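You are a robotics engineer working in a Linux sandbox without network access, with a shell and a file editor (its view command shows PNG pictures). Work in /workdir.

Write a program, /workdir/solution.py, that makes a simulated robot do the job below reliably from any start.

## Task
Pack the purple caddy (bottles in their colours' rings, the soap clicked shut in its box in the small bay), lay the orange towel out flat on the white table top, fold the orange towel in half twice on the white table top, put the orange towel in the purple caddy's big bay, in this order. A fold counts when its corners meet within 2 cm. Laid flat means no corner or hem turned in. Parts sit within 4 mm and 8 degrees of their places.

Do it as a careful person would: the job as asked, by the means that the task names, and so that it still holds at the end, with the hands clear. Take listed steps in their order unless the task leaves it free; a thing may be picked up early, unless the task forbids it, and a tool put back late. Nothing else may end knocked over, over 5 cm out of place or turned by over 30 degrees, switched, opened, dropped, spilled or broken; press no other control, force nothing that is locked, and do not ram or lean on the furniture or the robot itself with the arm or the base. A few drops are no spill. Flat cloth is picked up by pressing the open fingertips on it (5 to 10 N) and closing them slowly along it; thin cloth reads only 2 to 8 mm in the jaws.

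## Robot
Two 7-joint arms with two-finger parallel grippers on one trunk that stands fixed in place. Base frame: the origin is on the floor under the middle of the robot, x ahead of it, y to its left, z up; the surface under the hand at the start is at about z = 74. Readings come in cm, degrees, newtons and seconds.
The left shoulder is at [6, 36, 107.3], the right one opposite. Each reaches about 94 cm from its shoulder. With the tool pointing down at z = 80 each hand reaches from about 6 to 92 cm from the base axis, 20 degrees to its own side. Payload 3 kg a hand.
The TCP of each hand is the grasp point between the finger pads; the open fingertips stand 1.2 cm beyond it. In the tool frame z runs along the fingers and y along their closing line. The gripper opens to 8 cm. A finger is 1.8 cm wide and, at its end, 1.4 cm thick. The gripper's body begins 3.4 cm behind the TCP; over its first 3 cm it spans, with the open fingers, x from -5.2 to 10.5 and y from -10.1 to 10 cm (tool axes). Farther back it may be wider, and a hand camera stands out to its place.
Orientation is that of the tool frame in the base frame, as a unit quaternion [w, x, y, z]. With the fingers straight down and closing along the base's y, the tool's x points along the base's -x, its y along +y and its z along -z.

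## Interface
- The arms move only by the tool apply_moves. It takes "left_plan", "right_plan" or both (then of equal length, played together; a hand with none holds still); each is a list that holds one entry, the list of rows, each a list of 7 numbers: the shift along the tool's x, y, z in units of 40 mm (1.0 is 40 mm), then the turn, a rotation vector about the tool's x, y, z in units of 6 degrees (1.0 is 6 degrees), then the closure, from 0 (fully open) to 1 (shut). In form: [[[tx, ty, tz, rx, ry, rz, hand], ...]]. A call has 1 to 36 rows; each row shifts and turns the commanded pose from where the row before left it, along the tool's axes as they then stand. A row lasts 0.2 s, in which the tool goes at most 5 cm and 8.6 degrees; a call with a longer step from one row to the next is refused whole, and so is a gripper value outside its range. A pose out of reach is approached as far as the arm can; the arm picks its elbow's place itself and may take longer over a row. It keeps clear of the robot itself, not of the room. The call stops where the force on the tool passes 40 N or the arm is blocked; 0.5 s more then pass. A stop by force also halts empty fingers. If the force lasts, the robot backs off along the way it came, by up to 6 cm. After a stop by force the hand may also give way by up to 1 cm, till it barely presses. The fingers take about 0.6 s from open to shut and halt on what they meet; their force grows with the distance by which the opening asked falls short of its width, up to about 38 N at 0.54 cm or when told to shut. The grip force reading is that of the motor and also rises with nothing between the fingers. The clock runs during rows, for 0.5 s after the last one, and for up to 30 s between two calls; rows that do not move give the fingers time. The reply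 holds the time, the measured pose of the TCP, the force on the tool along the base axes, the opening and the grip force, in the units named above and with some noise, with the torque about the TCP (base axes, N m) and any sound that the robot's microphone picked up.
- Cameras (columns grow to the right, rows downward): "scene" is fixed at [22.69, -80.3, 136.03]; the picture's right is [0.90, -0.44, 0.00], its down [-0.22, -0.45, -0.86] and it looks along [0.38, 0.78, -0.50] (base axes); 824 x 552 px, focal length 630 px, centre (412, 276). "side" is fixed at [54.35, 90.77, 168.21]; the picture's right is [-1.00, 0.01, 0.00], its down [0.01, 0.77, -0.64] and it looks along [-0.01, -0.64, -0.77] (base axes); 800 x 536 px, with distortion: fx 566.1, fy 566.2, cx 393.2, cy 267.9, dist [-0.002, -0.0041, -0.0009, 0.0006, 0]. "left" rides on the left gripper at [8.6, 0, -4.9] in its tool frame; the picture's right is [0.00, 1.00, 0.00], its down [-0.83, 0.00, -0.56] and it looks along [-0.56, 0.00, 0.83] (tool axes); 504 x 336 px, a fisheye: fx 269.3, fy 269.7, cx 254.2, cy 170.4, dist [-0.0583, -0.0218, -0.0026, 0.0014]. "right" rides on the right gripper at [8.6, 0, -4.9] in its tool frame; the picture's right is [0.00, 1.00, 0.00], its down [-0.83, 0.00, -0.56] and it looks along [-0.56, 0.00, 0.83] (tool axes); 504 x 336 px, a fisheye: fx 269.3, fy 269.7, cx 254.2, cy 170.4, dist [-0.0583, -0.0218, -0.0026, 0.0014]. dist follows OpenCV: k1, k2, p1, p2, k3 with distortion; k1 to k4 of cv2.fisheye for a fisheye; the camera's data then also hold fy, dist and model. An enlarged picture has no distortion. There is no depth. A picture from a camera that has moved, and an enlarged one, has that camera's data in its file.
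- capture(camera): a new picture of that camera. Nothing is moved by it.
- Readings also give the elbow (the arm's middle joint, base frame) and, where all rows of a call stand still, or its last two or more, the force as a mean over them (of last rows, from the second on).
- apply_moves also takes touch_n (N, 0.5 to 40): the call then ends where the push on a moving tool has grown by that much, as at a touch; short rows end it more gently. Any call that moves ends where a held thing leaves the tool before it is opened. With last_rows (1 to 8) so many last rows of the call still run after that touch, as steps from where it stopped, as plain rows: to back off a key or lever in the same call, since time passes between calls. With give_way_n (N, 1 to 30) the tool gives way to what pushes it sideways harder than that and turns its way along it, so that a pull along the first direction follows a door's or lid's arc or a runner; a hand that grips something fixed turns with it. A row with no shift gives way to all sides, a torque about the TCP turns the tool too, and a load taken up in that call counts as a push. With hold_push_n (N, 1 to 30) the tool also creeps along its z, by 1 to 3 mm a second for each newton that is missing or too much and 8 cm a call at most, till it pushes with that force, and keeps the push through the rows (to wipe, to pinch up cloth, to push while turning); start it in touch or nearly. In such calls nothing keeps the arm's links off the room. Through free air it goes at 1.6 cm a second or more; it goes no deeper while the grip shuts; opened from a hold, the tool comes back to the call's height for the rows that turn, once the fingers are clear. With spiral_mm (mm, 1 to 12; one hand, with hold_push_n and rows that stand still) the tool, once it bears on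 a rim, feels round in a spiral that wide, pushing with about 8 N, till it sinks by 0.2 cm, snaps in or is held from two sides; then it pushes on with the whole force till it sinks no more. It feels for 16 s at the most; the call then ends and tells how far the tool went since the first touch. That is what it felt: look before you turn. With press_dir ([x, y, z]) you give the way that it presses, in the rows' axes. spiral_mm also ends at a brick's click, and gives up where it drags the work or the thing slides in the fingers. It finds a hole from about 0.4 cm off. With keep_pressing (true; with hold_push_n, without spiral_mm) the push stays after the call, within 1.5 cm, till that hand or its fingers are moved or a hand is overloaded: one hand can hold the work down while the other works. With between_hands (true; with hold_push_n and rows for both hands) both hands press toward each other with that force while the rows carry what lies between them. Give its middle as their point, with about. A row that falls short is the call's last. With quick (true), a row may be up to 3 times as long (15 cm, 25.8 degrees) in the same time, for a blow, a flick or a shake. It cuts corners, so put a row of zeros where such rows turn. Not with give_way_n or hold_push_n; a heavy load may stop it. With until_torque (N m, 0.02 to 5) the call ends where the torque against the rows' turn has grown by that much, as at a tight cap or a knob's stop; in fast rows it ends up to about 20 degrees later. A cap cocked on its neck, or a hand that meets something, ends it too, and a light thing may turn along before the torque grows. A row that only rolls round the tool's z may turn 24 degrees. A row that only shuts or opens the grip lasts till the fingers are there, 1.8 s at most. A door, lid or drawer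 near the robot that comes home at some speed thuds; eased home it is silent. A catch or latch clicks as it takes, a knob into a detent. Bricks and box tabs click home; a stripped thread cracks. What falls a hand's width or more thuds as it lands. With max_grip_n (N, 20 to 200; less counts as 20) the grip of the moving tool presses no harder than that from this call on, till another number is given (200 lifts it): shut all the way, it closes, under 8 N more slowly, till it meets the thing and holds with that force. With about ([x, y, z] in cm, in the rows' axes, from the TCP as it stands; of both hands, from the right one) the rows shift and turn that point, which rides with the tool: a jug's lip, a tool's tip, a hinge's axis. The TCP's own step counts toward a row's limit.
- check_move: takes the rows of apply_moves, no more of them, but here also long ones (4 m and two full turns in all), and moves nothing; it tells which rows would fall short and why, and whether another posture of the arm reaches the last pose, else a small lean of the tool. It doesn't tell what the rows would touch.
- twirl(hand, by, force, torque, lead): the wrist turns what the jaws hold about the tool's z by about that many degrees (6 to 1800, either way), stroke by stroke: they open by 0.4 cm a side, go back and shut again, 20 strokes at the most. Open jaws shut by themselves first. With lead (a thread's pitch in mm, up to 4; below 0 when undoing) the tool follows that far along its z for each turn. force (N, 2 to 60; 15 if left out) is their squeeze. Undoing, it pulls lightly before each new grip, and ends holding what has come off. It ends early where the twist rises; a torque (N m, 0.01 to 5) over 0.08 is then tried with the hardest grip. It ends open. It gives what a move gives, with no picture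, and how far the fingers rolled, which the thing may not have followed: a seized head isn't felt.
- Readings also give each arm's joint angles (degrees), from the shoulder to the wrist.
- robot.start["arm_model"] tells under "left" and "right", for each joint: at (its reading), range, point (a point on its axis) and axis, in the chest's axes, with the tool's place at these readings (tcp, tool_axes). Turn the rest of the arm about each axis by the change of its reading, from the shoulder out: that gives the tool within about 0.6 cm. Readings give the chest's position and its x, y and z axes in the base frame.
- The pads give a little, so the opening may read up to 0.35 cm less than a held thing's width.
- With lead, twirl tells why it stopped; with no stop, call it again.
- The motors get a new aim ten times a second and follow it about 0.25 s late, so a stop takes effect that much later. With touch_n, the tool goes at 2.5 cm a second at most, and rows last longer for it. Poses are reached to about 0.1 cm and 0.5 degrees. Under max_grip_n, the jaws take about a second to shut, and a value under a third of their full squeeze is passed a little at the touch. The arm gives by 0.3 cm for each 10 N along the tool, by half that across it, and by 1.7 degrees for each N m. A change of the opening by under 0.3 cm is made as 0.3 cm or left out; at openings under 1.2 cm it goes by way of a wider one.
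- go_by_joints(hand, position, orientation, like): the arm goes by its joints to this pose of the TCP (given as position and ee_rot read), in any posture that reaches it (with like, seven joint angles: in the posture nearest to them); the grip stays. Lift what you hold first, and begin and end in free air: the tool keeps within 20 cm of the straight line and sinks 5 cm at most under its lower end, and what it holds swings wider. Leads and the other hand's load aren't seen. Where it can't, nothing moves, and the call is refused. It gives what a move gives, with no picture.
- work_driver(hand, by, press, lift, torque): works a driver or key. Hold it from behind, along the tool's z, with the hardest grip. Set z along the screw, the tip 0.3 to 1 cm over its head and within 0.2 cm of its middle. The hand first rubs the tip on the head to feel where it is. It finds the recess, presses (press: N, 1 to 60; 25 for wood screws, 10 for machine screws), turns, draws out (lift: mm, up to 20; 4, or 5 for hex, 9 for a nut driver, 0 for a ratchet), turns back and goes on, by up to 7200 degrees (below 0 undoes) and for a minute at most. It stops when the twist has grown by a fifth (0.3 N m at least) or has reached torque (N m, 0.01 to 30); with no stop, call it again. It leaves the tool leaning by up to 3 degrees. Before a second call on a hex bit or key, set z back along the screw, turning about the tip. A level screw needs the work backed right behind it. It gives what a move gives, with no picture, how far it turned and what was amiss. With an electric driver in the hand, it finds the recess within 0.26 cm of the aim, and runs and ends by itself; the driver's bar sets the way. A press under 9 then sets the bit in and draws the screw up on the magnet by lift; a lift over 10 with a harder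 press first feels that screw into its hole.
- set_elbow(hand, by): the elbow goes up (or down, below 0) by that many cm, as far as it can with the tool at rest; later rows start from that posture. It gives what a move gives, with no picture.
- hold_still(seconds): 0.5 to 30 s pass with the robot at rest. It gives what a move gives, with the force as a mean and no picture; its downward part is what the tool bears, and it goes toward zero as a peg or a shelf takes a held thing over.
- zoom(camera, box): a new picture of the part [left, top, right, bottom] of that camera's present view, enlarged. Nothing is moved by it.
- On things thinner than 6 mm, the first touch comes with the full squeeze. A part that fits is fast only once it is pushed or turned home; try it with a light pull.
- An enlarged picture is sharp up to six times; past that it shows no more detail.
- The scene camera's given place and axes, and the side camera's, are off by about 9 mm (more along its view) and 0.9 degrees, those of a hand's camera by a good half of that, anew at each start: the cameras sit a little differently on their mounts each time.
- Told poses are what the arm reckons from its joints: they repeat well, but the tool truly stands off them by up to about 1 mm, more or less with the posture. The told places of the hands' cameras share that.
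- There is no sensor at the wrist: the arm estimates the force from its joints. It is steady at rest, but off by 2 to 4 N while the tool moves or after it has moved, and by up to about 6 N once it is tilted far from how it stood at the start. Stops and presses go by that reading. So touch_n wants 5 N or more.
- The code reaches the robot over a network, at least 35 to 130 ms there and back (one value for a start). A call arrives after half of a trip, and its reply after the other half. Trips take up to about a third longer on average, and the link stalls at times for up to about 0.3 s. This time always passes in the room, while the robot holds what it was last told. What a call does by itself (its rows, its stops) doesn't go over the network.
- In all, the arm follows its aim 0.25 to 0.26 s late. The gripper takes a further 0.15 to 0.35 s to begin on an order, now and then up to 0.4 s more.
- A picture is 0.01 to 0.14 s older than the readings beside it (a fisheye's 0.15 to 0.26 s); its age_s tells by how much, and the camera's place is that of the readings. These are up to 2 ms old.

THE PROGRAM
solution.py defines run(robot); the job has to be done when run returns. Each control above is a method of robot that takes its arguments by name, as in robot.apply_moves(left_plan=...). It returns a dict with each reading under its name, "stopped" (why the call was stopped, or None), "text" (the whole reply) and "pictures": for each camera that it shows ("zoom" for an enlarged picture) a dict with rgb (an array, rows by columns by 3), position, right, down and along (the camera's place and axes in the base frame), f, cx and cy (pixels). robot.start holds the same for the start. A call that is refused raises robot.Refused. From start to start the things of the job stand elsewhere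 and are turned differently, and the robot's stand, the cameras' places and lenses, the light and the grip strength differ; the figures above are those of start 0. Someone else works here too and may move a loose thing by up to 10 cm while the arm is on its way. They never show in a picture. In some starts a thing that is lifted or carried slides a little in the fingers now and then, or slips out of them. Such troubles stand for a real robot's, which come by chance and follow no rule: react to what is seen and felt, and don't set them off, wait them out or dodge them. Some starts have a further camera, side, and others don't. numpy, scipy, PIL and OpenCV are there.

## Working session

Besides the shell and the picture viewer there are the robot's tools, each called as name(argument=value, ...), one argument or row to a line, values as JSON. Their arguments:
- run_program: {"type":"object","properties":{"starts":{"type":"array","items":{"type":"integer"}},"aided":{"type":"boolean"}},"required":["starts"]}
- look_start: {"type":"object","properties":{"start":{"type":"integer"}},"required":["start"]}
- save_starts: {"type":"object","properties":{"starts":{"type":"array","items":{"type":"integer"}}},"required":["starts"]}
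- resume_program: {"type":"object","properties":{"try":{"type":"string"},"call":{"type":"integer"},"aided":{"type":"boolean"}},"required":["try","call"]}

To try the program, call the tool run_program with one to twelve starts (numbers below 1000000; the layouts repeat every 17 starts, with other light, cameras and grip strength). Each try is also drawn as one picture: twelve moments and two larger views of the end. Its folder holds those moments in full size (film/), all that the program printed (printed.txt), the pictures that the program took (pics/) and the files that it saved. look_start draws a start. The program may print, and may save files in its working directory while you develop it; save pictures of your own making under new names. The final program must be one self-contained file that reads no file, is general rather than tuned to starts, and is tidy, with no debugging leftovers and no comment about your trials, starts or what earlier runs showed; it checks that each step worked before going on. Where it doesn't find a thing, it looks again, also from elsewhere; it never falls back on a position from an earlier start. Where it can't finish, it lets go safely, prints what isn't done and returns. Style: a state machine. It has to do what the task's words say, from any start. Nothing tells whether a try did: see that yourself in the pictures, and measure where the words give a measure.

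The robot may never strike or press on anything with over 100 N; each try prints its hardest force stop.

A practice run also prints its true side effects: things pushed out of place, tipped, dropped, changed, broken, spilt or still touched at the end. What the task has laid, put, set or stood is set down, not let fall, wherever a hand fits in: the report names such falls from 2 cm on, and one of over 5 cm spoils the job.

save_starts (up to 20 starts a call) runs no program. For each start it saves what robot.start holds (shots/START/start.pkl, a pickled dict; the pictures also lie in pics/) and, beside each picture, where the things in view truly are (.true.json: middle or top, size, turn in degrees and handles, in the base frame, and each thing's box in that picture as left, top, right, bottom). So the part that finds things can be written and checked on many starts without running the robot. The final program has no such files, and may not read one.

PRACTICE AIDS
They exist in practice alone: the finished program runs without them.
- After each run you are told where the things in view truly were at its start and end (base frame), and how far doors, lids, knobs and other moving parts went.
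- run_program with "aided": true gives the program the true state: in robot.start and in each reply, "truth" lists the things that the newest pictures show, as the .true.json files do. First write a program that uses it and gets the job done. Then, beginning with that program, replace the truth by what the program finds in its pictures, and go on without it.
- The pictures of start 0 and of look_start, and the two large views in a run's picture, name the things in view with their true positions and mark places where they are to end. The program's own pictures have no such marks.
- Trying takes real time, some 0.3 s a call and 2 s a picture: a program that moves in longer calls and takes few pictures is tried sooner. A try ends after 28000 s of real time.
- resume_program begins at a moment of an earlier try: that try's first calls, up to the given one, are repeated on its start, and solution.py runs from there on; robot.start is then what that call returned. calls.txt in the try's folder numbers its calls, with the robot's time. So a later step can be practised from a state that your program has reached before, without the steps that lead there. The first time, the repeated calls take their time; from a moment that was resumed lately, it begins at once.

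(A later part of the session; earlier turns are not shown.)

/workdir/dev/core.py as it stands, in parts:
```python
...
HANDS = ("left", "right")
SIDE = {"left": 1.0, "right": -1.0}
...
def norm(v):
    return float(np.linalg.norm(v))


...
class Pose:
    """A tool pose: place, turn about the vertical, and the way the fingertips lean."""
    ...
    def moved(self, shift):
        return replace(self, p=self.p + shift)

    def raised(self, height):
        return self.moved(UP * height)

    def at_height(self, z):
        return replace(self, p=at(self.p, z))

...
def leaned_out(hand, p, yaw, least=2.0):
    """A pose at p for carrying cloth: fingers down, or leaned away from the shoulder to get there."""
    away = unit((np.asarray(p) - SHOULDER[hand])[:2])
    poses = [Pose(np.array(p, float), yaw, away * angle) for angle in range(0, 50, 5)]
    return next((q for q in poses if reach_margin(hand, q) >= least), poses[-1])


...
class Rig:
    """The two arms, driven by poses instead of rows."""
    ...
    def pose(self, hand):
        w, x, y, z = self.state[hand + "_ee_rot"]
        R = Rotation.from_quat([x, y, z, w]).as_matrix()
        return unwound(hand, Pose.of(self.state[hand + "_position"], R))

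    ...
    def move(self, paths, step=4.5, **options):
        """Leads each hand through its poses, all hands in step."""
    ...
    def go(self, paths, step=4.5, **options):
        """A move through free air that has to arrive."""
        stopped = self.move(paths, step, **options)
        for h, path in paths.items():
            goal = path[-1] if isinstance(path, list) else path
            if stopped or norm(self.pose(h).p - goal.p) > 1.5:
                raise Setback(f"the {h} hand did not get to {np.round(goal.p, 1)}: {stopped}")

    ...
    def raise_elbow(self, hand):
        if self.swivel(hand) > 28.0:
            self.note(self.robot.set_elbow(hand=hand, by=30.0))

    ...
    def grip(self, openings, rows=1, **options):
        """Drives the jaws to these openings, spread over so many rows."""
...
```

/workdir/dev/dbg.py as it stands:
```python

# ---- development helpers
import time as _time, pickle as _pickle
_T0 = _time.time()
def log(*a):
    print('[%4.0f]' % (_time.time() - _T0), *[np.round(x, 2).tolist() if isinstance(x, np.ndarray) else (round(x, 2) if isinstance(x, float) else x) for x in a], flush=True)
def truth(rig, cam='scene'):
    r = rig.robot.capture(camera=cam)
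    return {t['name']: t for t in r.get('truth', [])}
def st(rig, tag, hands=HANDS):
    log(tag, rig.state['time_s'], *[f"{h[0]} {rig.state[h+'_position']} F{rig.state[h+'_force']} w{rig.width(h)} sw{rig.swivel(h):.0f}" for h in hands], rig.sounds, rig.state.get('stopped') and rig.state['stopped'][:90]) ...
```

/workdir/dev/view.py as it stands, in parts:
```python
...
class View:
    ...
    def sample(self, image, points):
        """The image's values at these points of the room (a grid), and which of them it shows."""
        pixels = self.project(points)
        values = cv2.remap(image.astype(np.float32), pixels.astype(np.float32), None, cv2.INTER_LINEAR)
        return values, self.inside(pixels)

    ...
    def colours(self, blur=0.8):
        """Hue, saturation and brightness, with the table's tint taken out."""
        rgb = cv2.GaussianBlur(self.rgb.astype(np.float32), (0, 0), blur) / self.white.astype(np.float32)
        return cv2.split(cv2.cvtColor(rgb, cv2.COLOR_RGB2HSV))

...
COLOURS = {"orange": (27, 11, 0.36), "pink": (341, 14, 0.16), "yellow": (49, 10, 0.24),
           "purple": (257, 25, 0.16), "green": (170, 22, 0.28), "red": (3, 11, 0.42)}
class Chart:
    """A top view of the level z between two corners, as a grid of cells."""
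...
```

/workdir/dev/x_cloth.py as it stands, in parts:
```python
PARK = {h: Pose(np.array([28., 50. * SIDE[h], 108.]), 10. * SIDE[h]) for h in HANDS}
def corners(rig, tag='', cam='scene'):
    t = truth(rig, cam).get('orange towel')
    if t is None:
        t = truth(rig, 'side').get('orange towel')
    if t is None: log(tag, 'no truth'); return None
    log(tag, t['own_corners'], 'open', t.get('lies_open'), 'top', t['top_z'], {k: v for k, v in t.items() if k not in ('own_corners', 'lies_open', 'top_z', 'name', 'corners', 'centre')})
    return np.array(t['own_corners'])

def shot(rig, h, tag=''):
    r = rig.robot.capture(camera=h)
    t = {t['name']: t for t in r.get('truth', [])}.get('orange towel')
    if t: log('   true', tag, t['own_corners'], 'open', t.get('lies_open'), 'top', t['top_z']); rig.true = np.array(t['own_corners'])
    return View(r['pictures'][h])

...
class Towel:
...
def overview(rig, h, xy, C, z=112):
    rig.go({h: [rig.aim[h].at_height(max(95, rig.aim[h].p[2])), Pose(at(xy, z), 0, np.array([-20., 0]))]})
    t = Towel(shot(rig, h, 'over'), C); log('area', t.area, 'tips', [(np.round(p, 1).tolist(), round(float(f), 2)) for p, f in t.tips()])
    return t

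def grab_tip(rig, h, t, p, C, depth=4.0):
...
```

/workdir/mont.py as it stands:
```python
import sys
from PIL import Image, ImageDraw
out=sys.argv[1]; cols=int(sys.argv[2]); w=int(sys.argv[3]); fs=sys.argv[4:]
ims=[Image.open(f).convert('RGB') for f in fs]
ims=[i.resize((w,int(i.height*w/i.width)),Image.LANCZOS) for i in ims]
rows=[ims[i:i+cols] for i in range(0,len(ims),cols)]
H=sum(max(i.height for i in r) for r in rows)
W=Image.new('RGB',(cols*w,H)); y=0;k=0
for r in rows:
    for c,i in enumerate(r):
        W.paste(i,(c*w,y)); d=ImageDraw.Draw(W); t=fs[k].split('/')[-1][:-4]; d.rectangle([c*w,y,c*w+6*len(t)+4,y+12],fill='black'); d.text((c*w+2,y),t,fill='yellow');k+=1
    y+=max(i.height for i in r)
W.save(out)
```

View /tmp/m.png

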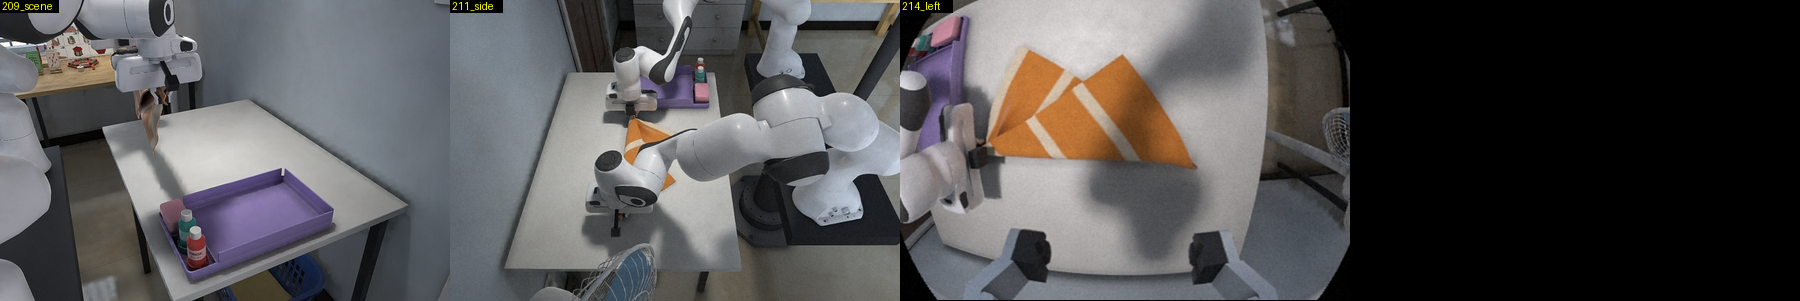

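```bash
cd /workdir
cat >> dev/x_cloth.py <<'E'

def two(rig, x, z, mid, gap, step=3, yaw=-90, **k):
    xs = np.atleast_1d(x); zs = np.atleast_1d(z)
    return rig.move({h: [Pose(np.array([a, mid + SIDE[h] * gap / 2, b], float), yaw * SIDE[h]) for a, b in zip(xs, zs)] for h in HANDS}, step, **k)
E
cat dev/core.py dev/view.py dev/dbg.py dev/x_cloth.py - > solution.py <<'E'

def run(robot):
    rig = Rig(robot); C = np.array([58., -20.]); X = 50.
    t = Towel(shot(rig, 'left'), C)
    grab_tip(rig, 'left', t, np.array([52.2, 27.3]), C)
    mid = 22
    two(rig, 44, 108, mid, 32); st(rig, 'up')
    for gap in (35, 37, 39, 41):
        s = two(rig, 44, 108, mid, gap, 0.5, touch_n=6); st(rig, f'gap {gap}')
        if s: break
    gap = norm(rig.pose('left').p - rig.pose('right').p) - 1
    corners(rig, 'hang', 'scene'); corners(rig, 'hang', 'side')
    two(rig, [36, 36, 72], [108, 100, 77], mid, gap); st(rig, 'laid')
    corners(rig, 'laid', 'side')
    rig.grip({'left': 6, 'right': 6})
    rig.go({h: [rig.aim[h].raised(15), PARK[h] if h == 'right' else rig.aim[h].raised(25)] for h in HANDS})
    t = overview(rig, 'left', [66, mid], C)
E
```

```text
(no output)
```

resume_program(
  try="010_start0",
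  call=175,
  aided=true,
)

```text
start 0: the program ran to its end; ended at 353 s after 17 calls; force stops 0; side effects: none; picture: runs/011_start0/film.png
truly, at the start (base frame, cm): soap box middle [48.9, 44.8, 75.8], turned 101.0 degrees; soap bar middle [59.1, 49.7, 75.7], turned 12.0 degrees; shampoo bottle middle [39.5, 53.9, 79.5], turned -143.0 degrees; rinse bottle middle [40.2, 32.2, 79.5], turned 154.0 degrees; soap box lid middle [60.2, 36.6, 75.3], turned 179.0 degrees; orange towel middle [62.9, 10.8, 76.5], its own corners [[58.4, 23.5, 75.6], [63.6, 11.7, 74.3], [70.8, -1.9, 74.3], [59.1, 18.1, 79.2]], 24% lying open; white table top top [68.5, 12.5, 74.0], turned -90.0 degrees; purple caddy's big bay top [61.4, -20.0, 74.5], turned -90.0 degrees; bath caddy middle [58.0, -20.0, 76.9], turned -90.0 degrees
truly, at the end (base frame, cm): soap box middle [41.2, -13.8, 76.3], turned 90.0 degrees; shampoo bottle middle [41.7, -21.9, 80.0], turned 127.0 degrees; rinse bottle middle [41.4, -28.1, 80.0], turned -26.0 degrees; soap box lid middle [41.2, -13.9, 79.0], turned 90.0 degrees; orange towel middle [63.7, 20.6, 74.5], its own corners [[51.0, -1.6, 74.3], [77.0, 1.0, 75.5], [79.5, 39.7, 74.8], [52.7, 43.8, 74.3]], 90% lying open; white table top top [68.5, 12.5, 74.0], turned -90.0 degrees; purple caddy's big bay top [61.4, -20.0, 74.5], turned -90.0 degrees
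truly, parts that move: floor fan vanes turns from 0 (shut) to 180 (open) degrees: 0 at the start, 0 to 0 on the way, 0 at the end
[  83]    true  [[49.3, 7.3, 74.3], [70.1, -3.9, 75.8], [52.7, 27.7, 74.3], [74.1, 42.5, 75.3]] open 0.54 top 79.5
[  89]    true close [[49.3, 7.3, 74.3], [70.1, -3.9, 75.8], [52.7, 27.7, 74.3], [74.1, 42.5, 75.3]] open 0.54 top 79.5
[  89] tip [52.2, 27.3] [52.4, 27.5] [0.99, -0.15] 0.28
[  98] down 326.3 l [56.39, 26.73, 75.61] F[-1.1, -1.3, 4.8] w6.5 sw15  None
[ 109] pinched 331.3 l [56.55, 26.69, 75.54] F[2.1, 0.1, 12.7] w0.47 sw15  None
[ 110]    true pinched [[49.3, 7.3, 74.3], [70.1, -3.9, 75.9], [52.8, 26.3, 76.2], [72.0, 42.6, 77.0]] open 0.51 top 79.5
[ 120] up 335.0 l [44.07, 38.0, 107.94] F[0.2, -1.4, 1.1] w0.45 sw17 r [43.86, 6.11, 108.11] F[-1.0, 0.7, -0.2] w0.72 sw13  None
[ 124] gap 35 336.5 l [44.17, 39.07, 107.91] F[0.1, -5.1, -1.5] w0.45 sw16 r [43.85, 4.92, 108.1] F[0.9, 4.2, -0.1] w0.72 sw10  stopped in row 3 (right hand): the force on the tool changed by as much as was asked; the 
[ 126] hang [[37.0, 2.2, 86.5], [44.0, 3.5, 107.0], [43.5, 42.6, 108.8], [45.4, 43.1, 86.2]] open 0.17 top 109.9 {}
[ 127] hang [[36.5, 3.1, 86.4], [44.0, 3.5, 107.0], [43.5, 42.6, 108.8], [45.9, 43.1, 86.2]] open 0.18 top 109.9 {}
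[ 140] laid 342.4 l [71.97, 38.59, 77.07] F[0.5, -0.8, 1.8] w0.45 sw20 r [72.14, 5.51, 77.11] F[-0.1, 1.5, -1.1] w0.72 sw45  None
[ 141] laid [[51.8, -1.4, 74.3], [72.3, 4.2, 76.1], [71.3, 42.1, 78.0], [52.7, 43.8, 74.3]] open 0.74 top 79.0 {}
[ 156]    true over [[51.0, -1.6, 74.3], [77.0, 1.0, 75.5], [79.5, 39.7, 74.8], [52.7, 43.8, 74.3]] open 0.9 top 77.3
[ 156] area 1108.72 tips [([77.6, 1.3], 0.26), ([79.0, 39.1], 0.28), ([50.2, -0.1], 0.29), ([52.4, 43.5], 0.29)]
```

```bash
cd /workdir; D=$(ls -d runs/* | tail -1); P=$D/pics; python3 mont.py /tmp/m.png 3 550 $(ls $P/*.png | tail -n +2 | tail -6); tail -1 $D/calls.txt
```

```text
192 353.3 s capture
```

View /tmp/m.png

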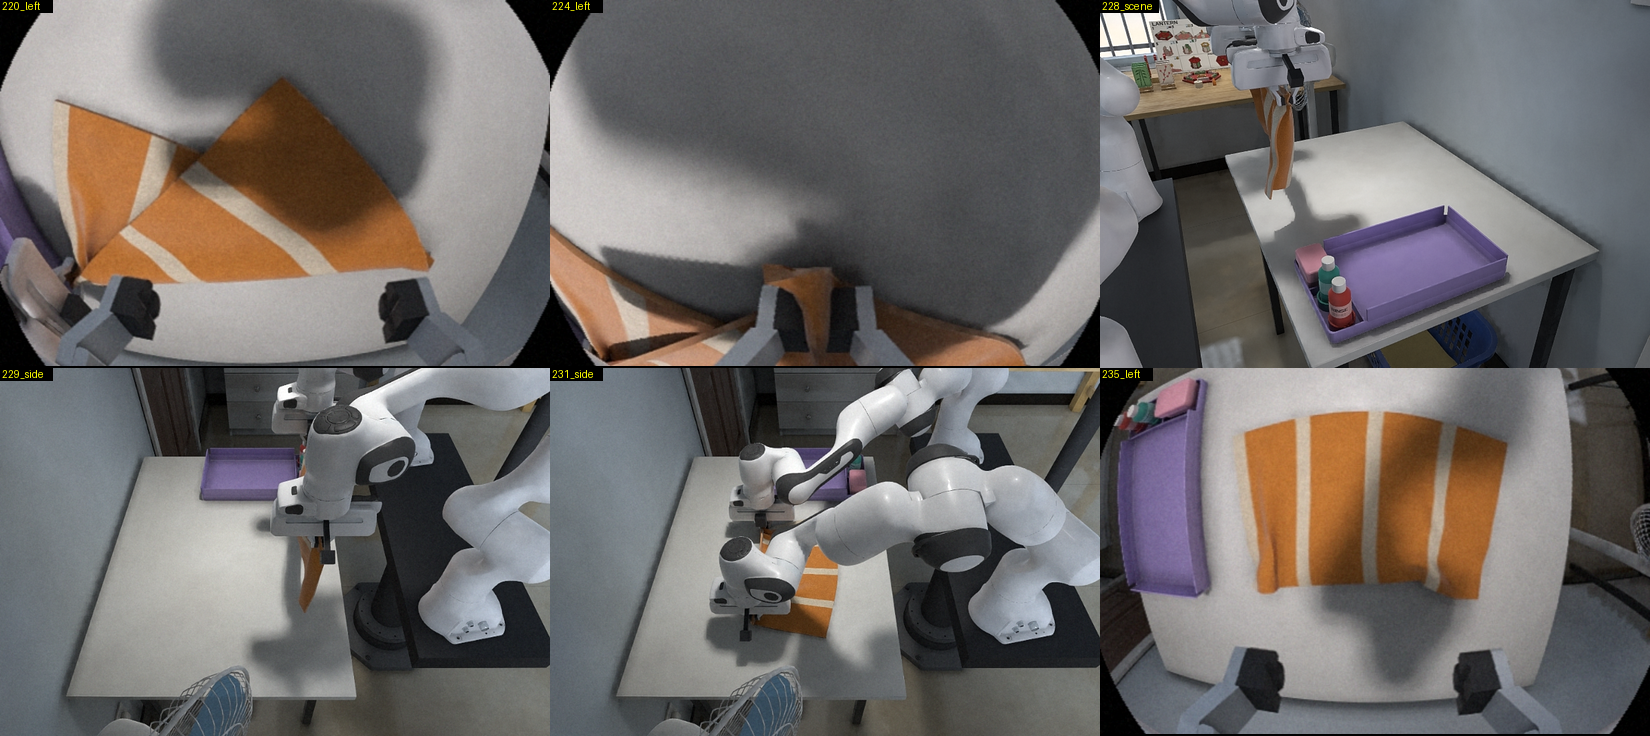

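```bash
cd /workdir; cat dev/core.py dev/view.py dev/dbg.py dev/x_cloth.py - > solution.py <<'E'

def run(robot):
    rig = Rig(robot); C = np.array([58., -20.])
    rig.opening = {h: 0. for h in HANDS}
    rig.go({'left': Pose(np.array([60., 40, 95]), -30), 'right': Pose(np.array([60., -5, 95]), 40)})
    rig.raise_elbow('left'); rig.raise_elbow('right')
    P = {'left': leaned_out('left', [77., 37.5, 76], -30), 'right': leaned_out('right', [74.5, 3, 76], 40, 3)}
    log(P)
    rig.go({h: [P[h].at_height(85), P[h].at_height(78)] for h in HANDS})
    for h in HANDS: rig.move({h: P[h].at_height(75.4)}, 0.35, touch_n=7)
    st(rig, 'down')
    rig.move({h: rig.aim[h].raised(-0.1) for h in HANDS}); st(rig, 'press')
    rig.move({'left': rig.aim['left'].moved([0, 4.5, 0]), 'right': rig.aim['right'].moved([1.5, -4.5, 0])}, 0.6); st(rig, 'slid')
    rig.go({h: [rig.aim[h].raised(10), PARK[h] if h == 'right' else rig.aim[h].raised(20)] for h in HANDS})
    t = overview(rig, 'left', [66, 22], C)
    v = shot(rig, 'left'); hh, ss, bb = v.colours()
    ch = Chart([60, -6], [61, 50], 74.5, 1.0)
    rgb, _ = v.sample(v.rgb / v.white, ch.points); print(np.round(100 * (rgb[0, :, 0] - rgb[0, :, 2]) / rgb[0].mean(1)).astype(int).tolist())
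E
```

```text
(no output)
```

resume_program(
  try="011_start0",
  call=192,
  aided=true,
)

```text
start 0: the program ran to its end; ended at 377 s after 11 calls; force stops 0; side effects: none; picture: runs/012_start0/film.png
truly, at the start (base frame, cm): soap box middle [48.9, 44.8, 75.8], turned 101.0 degrees; soap bar middle [59.1, 49.7, 75.7], turned 12.0 degrees; shampoo bottle middle [39.5, 53.9, 79.5], turned -143.0 degrees; rinse bottle middle [40.2, 32.2, 79.5], turned 154.0 degrees; soap box lid middle [60.2, 36.6, 75.3], turned 179.0 degrees; orange towel middle [62.9, 10.8, 76.5], its own corners [[58.4, 23.5, 75.6], [63.6, 11.7, 74.3], [70.8, -1.9, 74.3], [59.1, 18.1, 79.2]], 24% lying open; white table top top [68.5, 12.5, 74.0], turned -90.0 degrees; purple caddy's big bay top [61.4, -20.0, 74.5], turned -90.0 degrees; bath caddy middle [58.0, -20.0, 76.9], turned -90.0 degrees
truly, at the end (base frame, cm): soap box middle [41.4, -14.2, 76.3], turned 88.0 degrees; shampoo bottle middle [41.6, -22.3, 80.0], turned 125.0 degrees; rinse bottle middle [41.1, -28.5, 80.0], turned -29.0 degrees; soap box lid middle [41.5, -14.3, 79.0], turned 88.0 degrees; orange towel middle [65.2, 20.4, 74.3], its own corners [[51.3, -1.6, 74.3], [78.5, -2.3, 75.0], [79.7, 42.8, 74.3], [52.0, 43.5, 74.3]], 100% lying open; white table top top [68.5, 12.5, 74.0], turned -90.0 degrees; purple caddy's big bay top [61.3, -21.1, 74.5], turned -92.0 degrees
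truly, parts that move: floor fan vanes turns from 0 (shut) to 180 (open) degrees: 0 at the start, 0 to 0 on the way, 0 at the end
[  70] {'left': Pose(p=array([77. , 37.5, 76. ]), yaw=-30, lean=array([0., 0.])), 'right': Pose(p=array([74.5,  3. , 76. ]), yaw=40, lean=array([13.03534159,  7.42158134]))}
[  80] down 366.4 l [77.03, 37.56, 75.72] F[-0.2, 0.3, 2.6] w0.0 sw14 r [74.38, 3.16, 75.86] F[0.8, 0.0, 1.1] w0.0 sw42  stopped in row 8 (right hand): the force on the tool changed by as much as was asked; the 
[  82] press 367.2 l [77.03, 37.56, 75.67] F[-0.6, 0.6, 4.3] w0.0 sw14 r [74.34, 3.17, 75.82] F[2.1, -0.3, 4.2] w0.0 sw42  None
[  86] slid 369.4 l [77.07, 41.93, 75.67] F[0.9, -4.0, 3.9] w0.0 sw14 r [75.64, -1.11, 75.81] F[-0.7, 5.5, 3.4] w0.0 sw41  None
[  92]    true over [[51.3, -1.6, 74.3], [78.5, -2.3, 75.0], [79.7, 42.8, 74.3], [52.0, 43.5, 74.3]] open 1.0 top 75.0
[  92] area 1213.44 tips [([51.6, 43.3], 0.28), ([50.6, 0.1], 0.29), ([79.0, 42.3], 0.3), ([78.0, -0.9], 0.31)]
[  93]    true  [[51.3, -1.6, 74.3], [78.5, -2.3, 75.0], [79.7, 42.8, 74.3], [52.0, 43.5, 74.3]] open 1.0 top 75.0
[-2, -1, -2, 3, 15, 19, 101, 112, 110, 111, 114, 114, 113, 110, 106, 23, 18, 65, 114, 110, 109, 109, 108, 113, 116, 112, 49, 20, 20, 122, 115, 112, 115, 111, 119, 113, 116, 112, 20, 17, 62, 117, 110, 110, 112, 115, 117, 118, 115, 62, 1, 1, -1, 0, 1, 0]
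```

```bash
cd /workdir; D=$(ls -d runs/* | tail -1); P=$D/pics; python3 mont.py /tmp/m.png 1 700 $(ls $P/*.png | tail -1); tail -1 $D/calls.txt
```

```text
203 377.0 s capture
```

View /tmp/m.png

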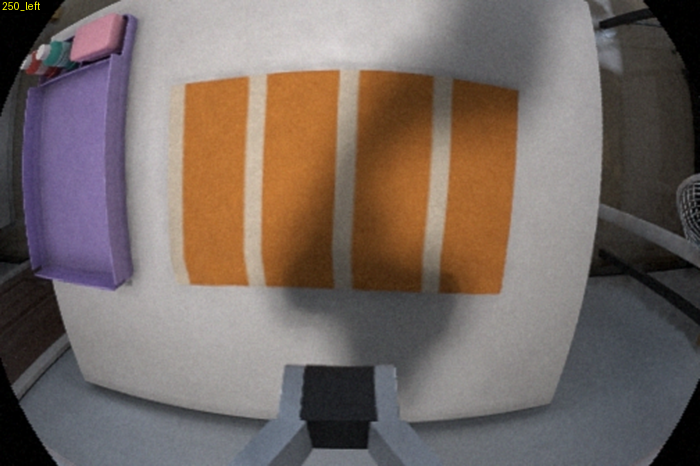

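```bash
cd /workdir; ls; cat dev/core.py
```

```text
dev
lib.py
mont.py
pics
runs
shots
solution.py
start0
summ.py
"""Pack the caddy, then spread, fold and stow the towel.

Lengths are in cm and angles in degrees, in the robot's base frame.
"""
from dataclasses import dataclass, field, replace

import cv2
import numpy as np
from scipy import ndimage
from scipy.optimize import least_squares
from scipy.spatial.transform import Rotation

HANDS = ("left", "right")
SIDE = {"left": 1.0, "right": -1.0}
OTHER = {"left": "right", "right": "left"}
SHOULDER = {h: np.array([6.0, 36.0 * SIDE[h], 107.3]) for h in HANDS}
TABLE_Z = 74.0
TIP = 1.2                    # the fingertips stand this far beyond the TCP
FULL_OPENING = 8.0
UP = np.array([0.0, 0.0, 1.0])
FINGERS_DOWN = np.diag([-1.0, 1.0, -1.0])


class Setback(Exception):
    """A step did not work; the state machine looks again and goes on from there."""


# ---------------------------------------------------------------- geometry

def unit(v):
    v = np.asarray(v, float)
    return v / max(np.linalg.norm(v), 1e-9)


def norm(v):
    return float(np.linalg.norm(v))


def heading(v):
    return float(np.degrees(np.arctan2(v[1], v[0])))


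def direction(angle):
    return np.array([np.cos(np.radians(angle)), np.sin(np.radians(angle))])


def wrap(angle, period=360.0):
    return (angle + period / 2) % period - period / 2


def at(xy, z):
    return np.array([xy[0], xy[1], z], float)


def turn(rotvec):
    return Rotation.from_rotvec(np.asarray(rotvec, float), degrees=True).as_matrix()


def turn_z(angle):
    return turn([0.0, 0.0, angle])


@dataclass(frozen=True)
class Pose:
    """A tool pose: place, turn about the vertical, and the way the fingertips lean."""
    p: np.ndarray
    yaw: float = 0.0
    lean: np.ndarray = field(default_factory=lambda: np.zeros(2))

    @property
    def R(self):
        return turn([self.lean[1], -self.lean[0], 0.0]) @ turn_z(self.yaw) @ FINGERS_DOWN

    @staticmethod
    def of(p, R):
        z = R[:, 2]
        lean = unit(z[:2]) * np.degrees(np.arctan2(norm(z[:2]), -z[2]))
        level = turn([lean[1], -lean[0], 0.0]).T @ R
        return Pose(np.array(p, float), heading(-level[:, 0]), lean)

    def moved(self, shift):
        return replace(self, p=self.p + shift)

    def raised(self, height):
        return self.moved(UP * height)

    def at_height(self, z):
        return replace(self, p=at(self.p, z))

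    def toward(self, other, s):
        return Pose(self.p + s * (other.p - self.p), self.yaw + s * (other.yaw - self.yaw),
                    self.lean + s * (other.lean - self.lean))


def wrist_roll(hand, pose):
    """The tool's turn, counted from the middle of the last joint's range."""
    middle = heading(pose.p - 20.7 * pose.R[:, 2] - SHOULDER[hand]) - 45.0 * SIDE[hand]
    return wrap(pose.yaw - middle), middle


def unwound(hand, pose):
    roll, middle = wrist_roll(hand, pose)
    return replace(pose, yaw=middle + roll)


def reach_margin(hand, pose):
    """How easily the arm takes this pose, in cm; below zero it does not."""
    z = pose.R[:, 2]
    back = SHOULDER[hand] - (pose.p - 20.7 * z)
    along = back @ z
    span = np.hypot(norm(back - along * z) - 8.8, along)
    return min(70.5 - span, span - 24.0, (160.0 - abs(wrist_roll(hand, pose)[0])) / 3.0)


def leaned_out(hand, p, yaw, least=2.0):
    """A pose at p for carrying cloth: fingers down, or leaned away from the shoulder to get there."""
    away = unit((np.asarray(p) - SHOULDER[hand])[:2])
    poses = [Pose(np.array(p, float), yaw, away * angle) for angle in range(0, 50, 5)]
    return next((q for q in poses if reach_margin(hand, q) >= least), poses[-1])


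# ------------------------------------------------------------------- robot

class Rig:
    """The two arms, driven by poses instead of rows."""

    def __init__(self, robot):
        self.robot = robot
        self.state = dict(robot.start)
        self.opening = {h: FULL_OPENING if self.width(h) > 1.5 else 0.0 for h in HANDS}
        self.aim = {h: self.pose(h) for h in HANDS}
        self.sounds = ""

    def pose(self, hand):
        w, x, y, z = self.state[hand + "_ee_rot"]
        R = Rotation.from_quat([x, y, z, w]).as_matrix()
        return unwound(hand, Pose.of(self.state[hand + "_position"], R))

    def width(self, hand):
        return self.state[hand + "_gripper_width"]

    def force(self, hand):
        return np.array(self.state[hand + "_force"])

    def note(self, reply):
        self.state.update(reply)
        self.sounds += " ".join(line for line in reply["text"].lower().splitlines() if line.startswith("heard"))
        return reply

    def row(self, hand, a, b):
        Ra = a.R
        spin = Rotation.from_matrix(Ra.T @ b.R).as_rotvec(degrees=True)
        closure = 1.0 - self.opening[hand] / FULL_OPENING
        return [float(v) for v in (*(Ra.T @ (b.p - a.p) / 4.0), *(spin / 6.0), closure)]

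    def play(self, plans, **options):
        """Runs the rows; returns why they stopped early, or None."""
        for first in range(0, len(next(iter(plans.values()))), 36):
            rows = {h + "_plan": [plan[first:first + 36]] for h, plan in plans.items()}
            reply = self.note(self.robot.apply_moves(**rows, **options))
            if reply["stopped"]:
                return reply["stopped"]
        return None

    def move(self, paths, step=4.5, **options):
        """Leads each hand through its poses, all hands in step."""
        paths = {h: [unwound(h, q) for q in (path if isinstance(path, list) else [path])]
                 for h, path in paths.items()}
        now = {h: self.aim[h] for h in paths}
        plans = {h: [] for h in paths}
        for k in range(len(next(iter(paths.values())))):
            count = max(max(norm(path[k].p - now[h].p) / step,
                            np.hypot(path[k].yaw - now[h].yaw, norm(path[k].lean - now[h].lean)) / 8.0)
                        for h, path in paths.items())
            count = max(1, int(np.ceil(count)))
            for h, path in paths.items():
                line = [now[h].toward(path[k], i / count) for i in range(count + 1)]
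                plans[h] += [self.row(h, a, b) for a, b in zip(line, line[1:])]
                now[h] = path[k]
        stopped = self.play(plans, **options)
        for h in paths:
            reached = self.pose(h)
            arrived = not stopped and norm(reached.p - now[h].p) < 0.6
            self.aim[h] = now[h] if arrived and "hold_push_n" not in options else reached
        return stopped

    def go(self, paths, step=4.5, **options):
        """A move through free air that has to arrive."""
        stopped = self.move(paths, step, **options)
        for h, path in paths.items():
            goal = path[-1] if isinstance(path, list) else path
            if stopped or norm(self.pose(h).p - goal.p) > 1.5:
                raise Setback(f"the {h} hand did not get to {np.round(goal.p, 1)}: {stopped}")

    def swivel(self, hand):
        """How far the elbow has swung away from its highest place, in degrees."""
        pose = self.pose(hand)
        z = pose.R[:, 2]
        back = SHOULDER[hand] - (pose.p - 20.7 * z)
        axis = unit(back - 8.8 * unit(back - (back @ z) * z))
        elbow = np.array(self.state[hand + "_elbow"]) - SHOULDER[hand]
        top, now = (unit(v - (v @ axis) * axis) for v in (UP, elbow))
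        return float(np.degrees(np.arccos(np.clip(top @ now, -1.0, 1.0))))

    def raise_elbow(self, hand):
        if self.swivel(hand) > 28.0:
            self.note(self.robot.set_elbow(hand=hand, by=30.0))

    def settle(self, hand, goal):
        """Takes out what is left between the tool and its goal."""
        for _ in range(2):
            error = goal.p - self.pose(hand).p
            if norm(error) < 0.04:
                break
            self.move({hand: replace(goal, p=self.aim[hand].p + error)})

    def grip(self, openings, rows=1, **options):
        """Drives the jaws to these openings, spread over so many rows."""
        plans = {}
        for h, opening in openings.items():
            steps = np.linspace(self.opening[h] if opening < self.opening[h] else self.width(h),
                                opening, rows + 1)[1:].clip(0.0, FULL_OPENING)
            plans[h] = [[0.0] * 6 + [float(1.0 - w / FULL_OPENING)] for w in steps]
            self.opening[h] = opening
        self.play(plans, **options)

    def wait(self, seconds):
        self.note(self.robot.hold_still(seconds=seconds))
```

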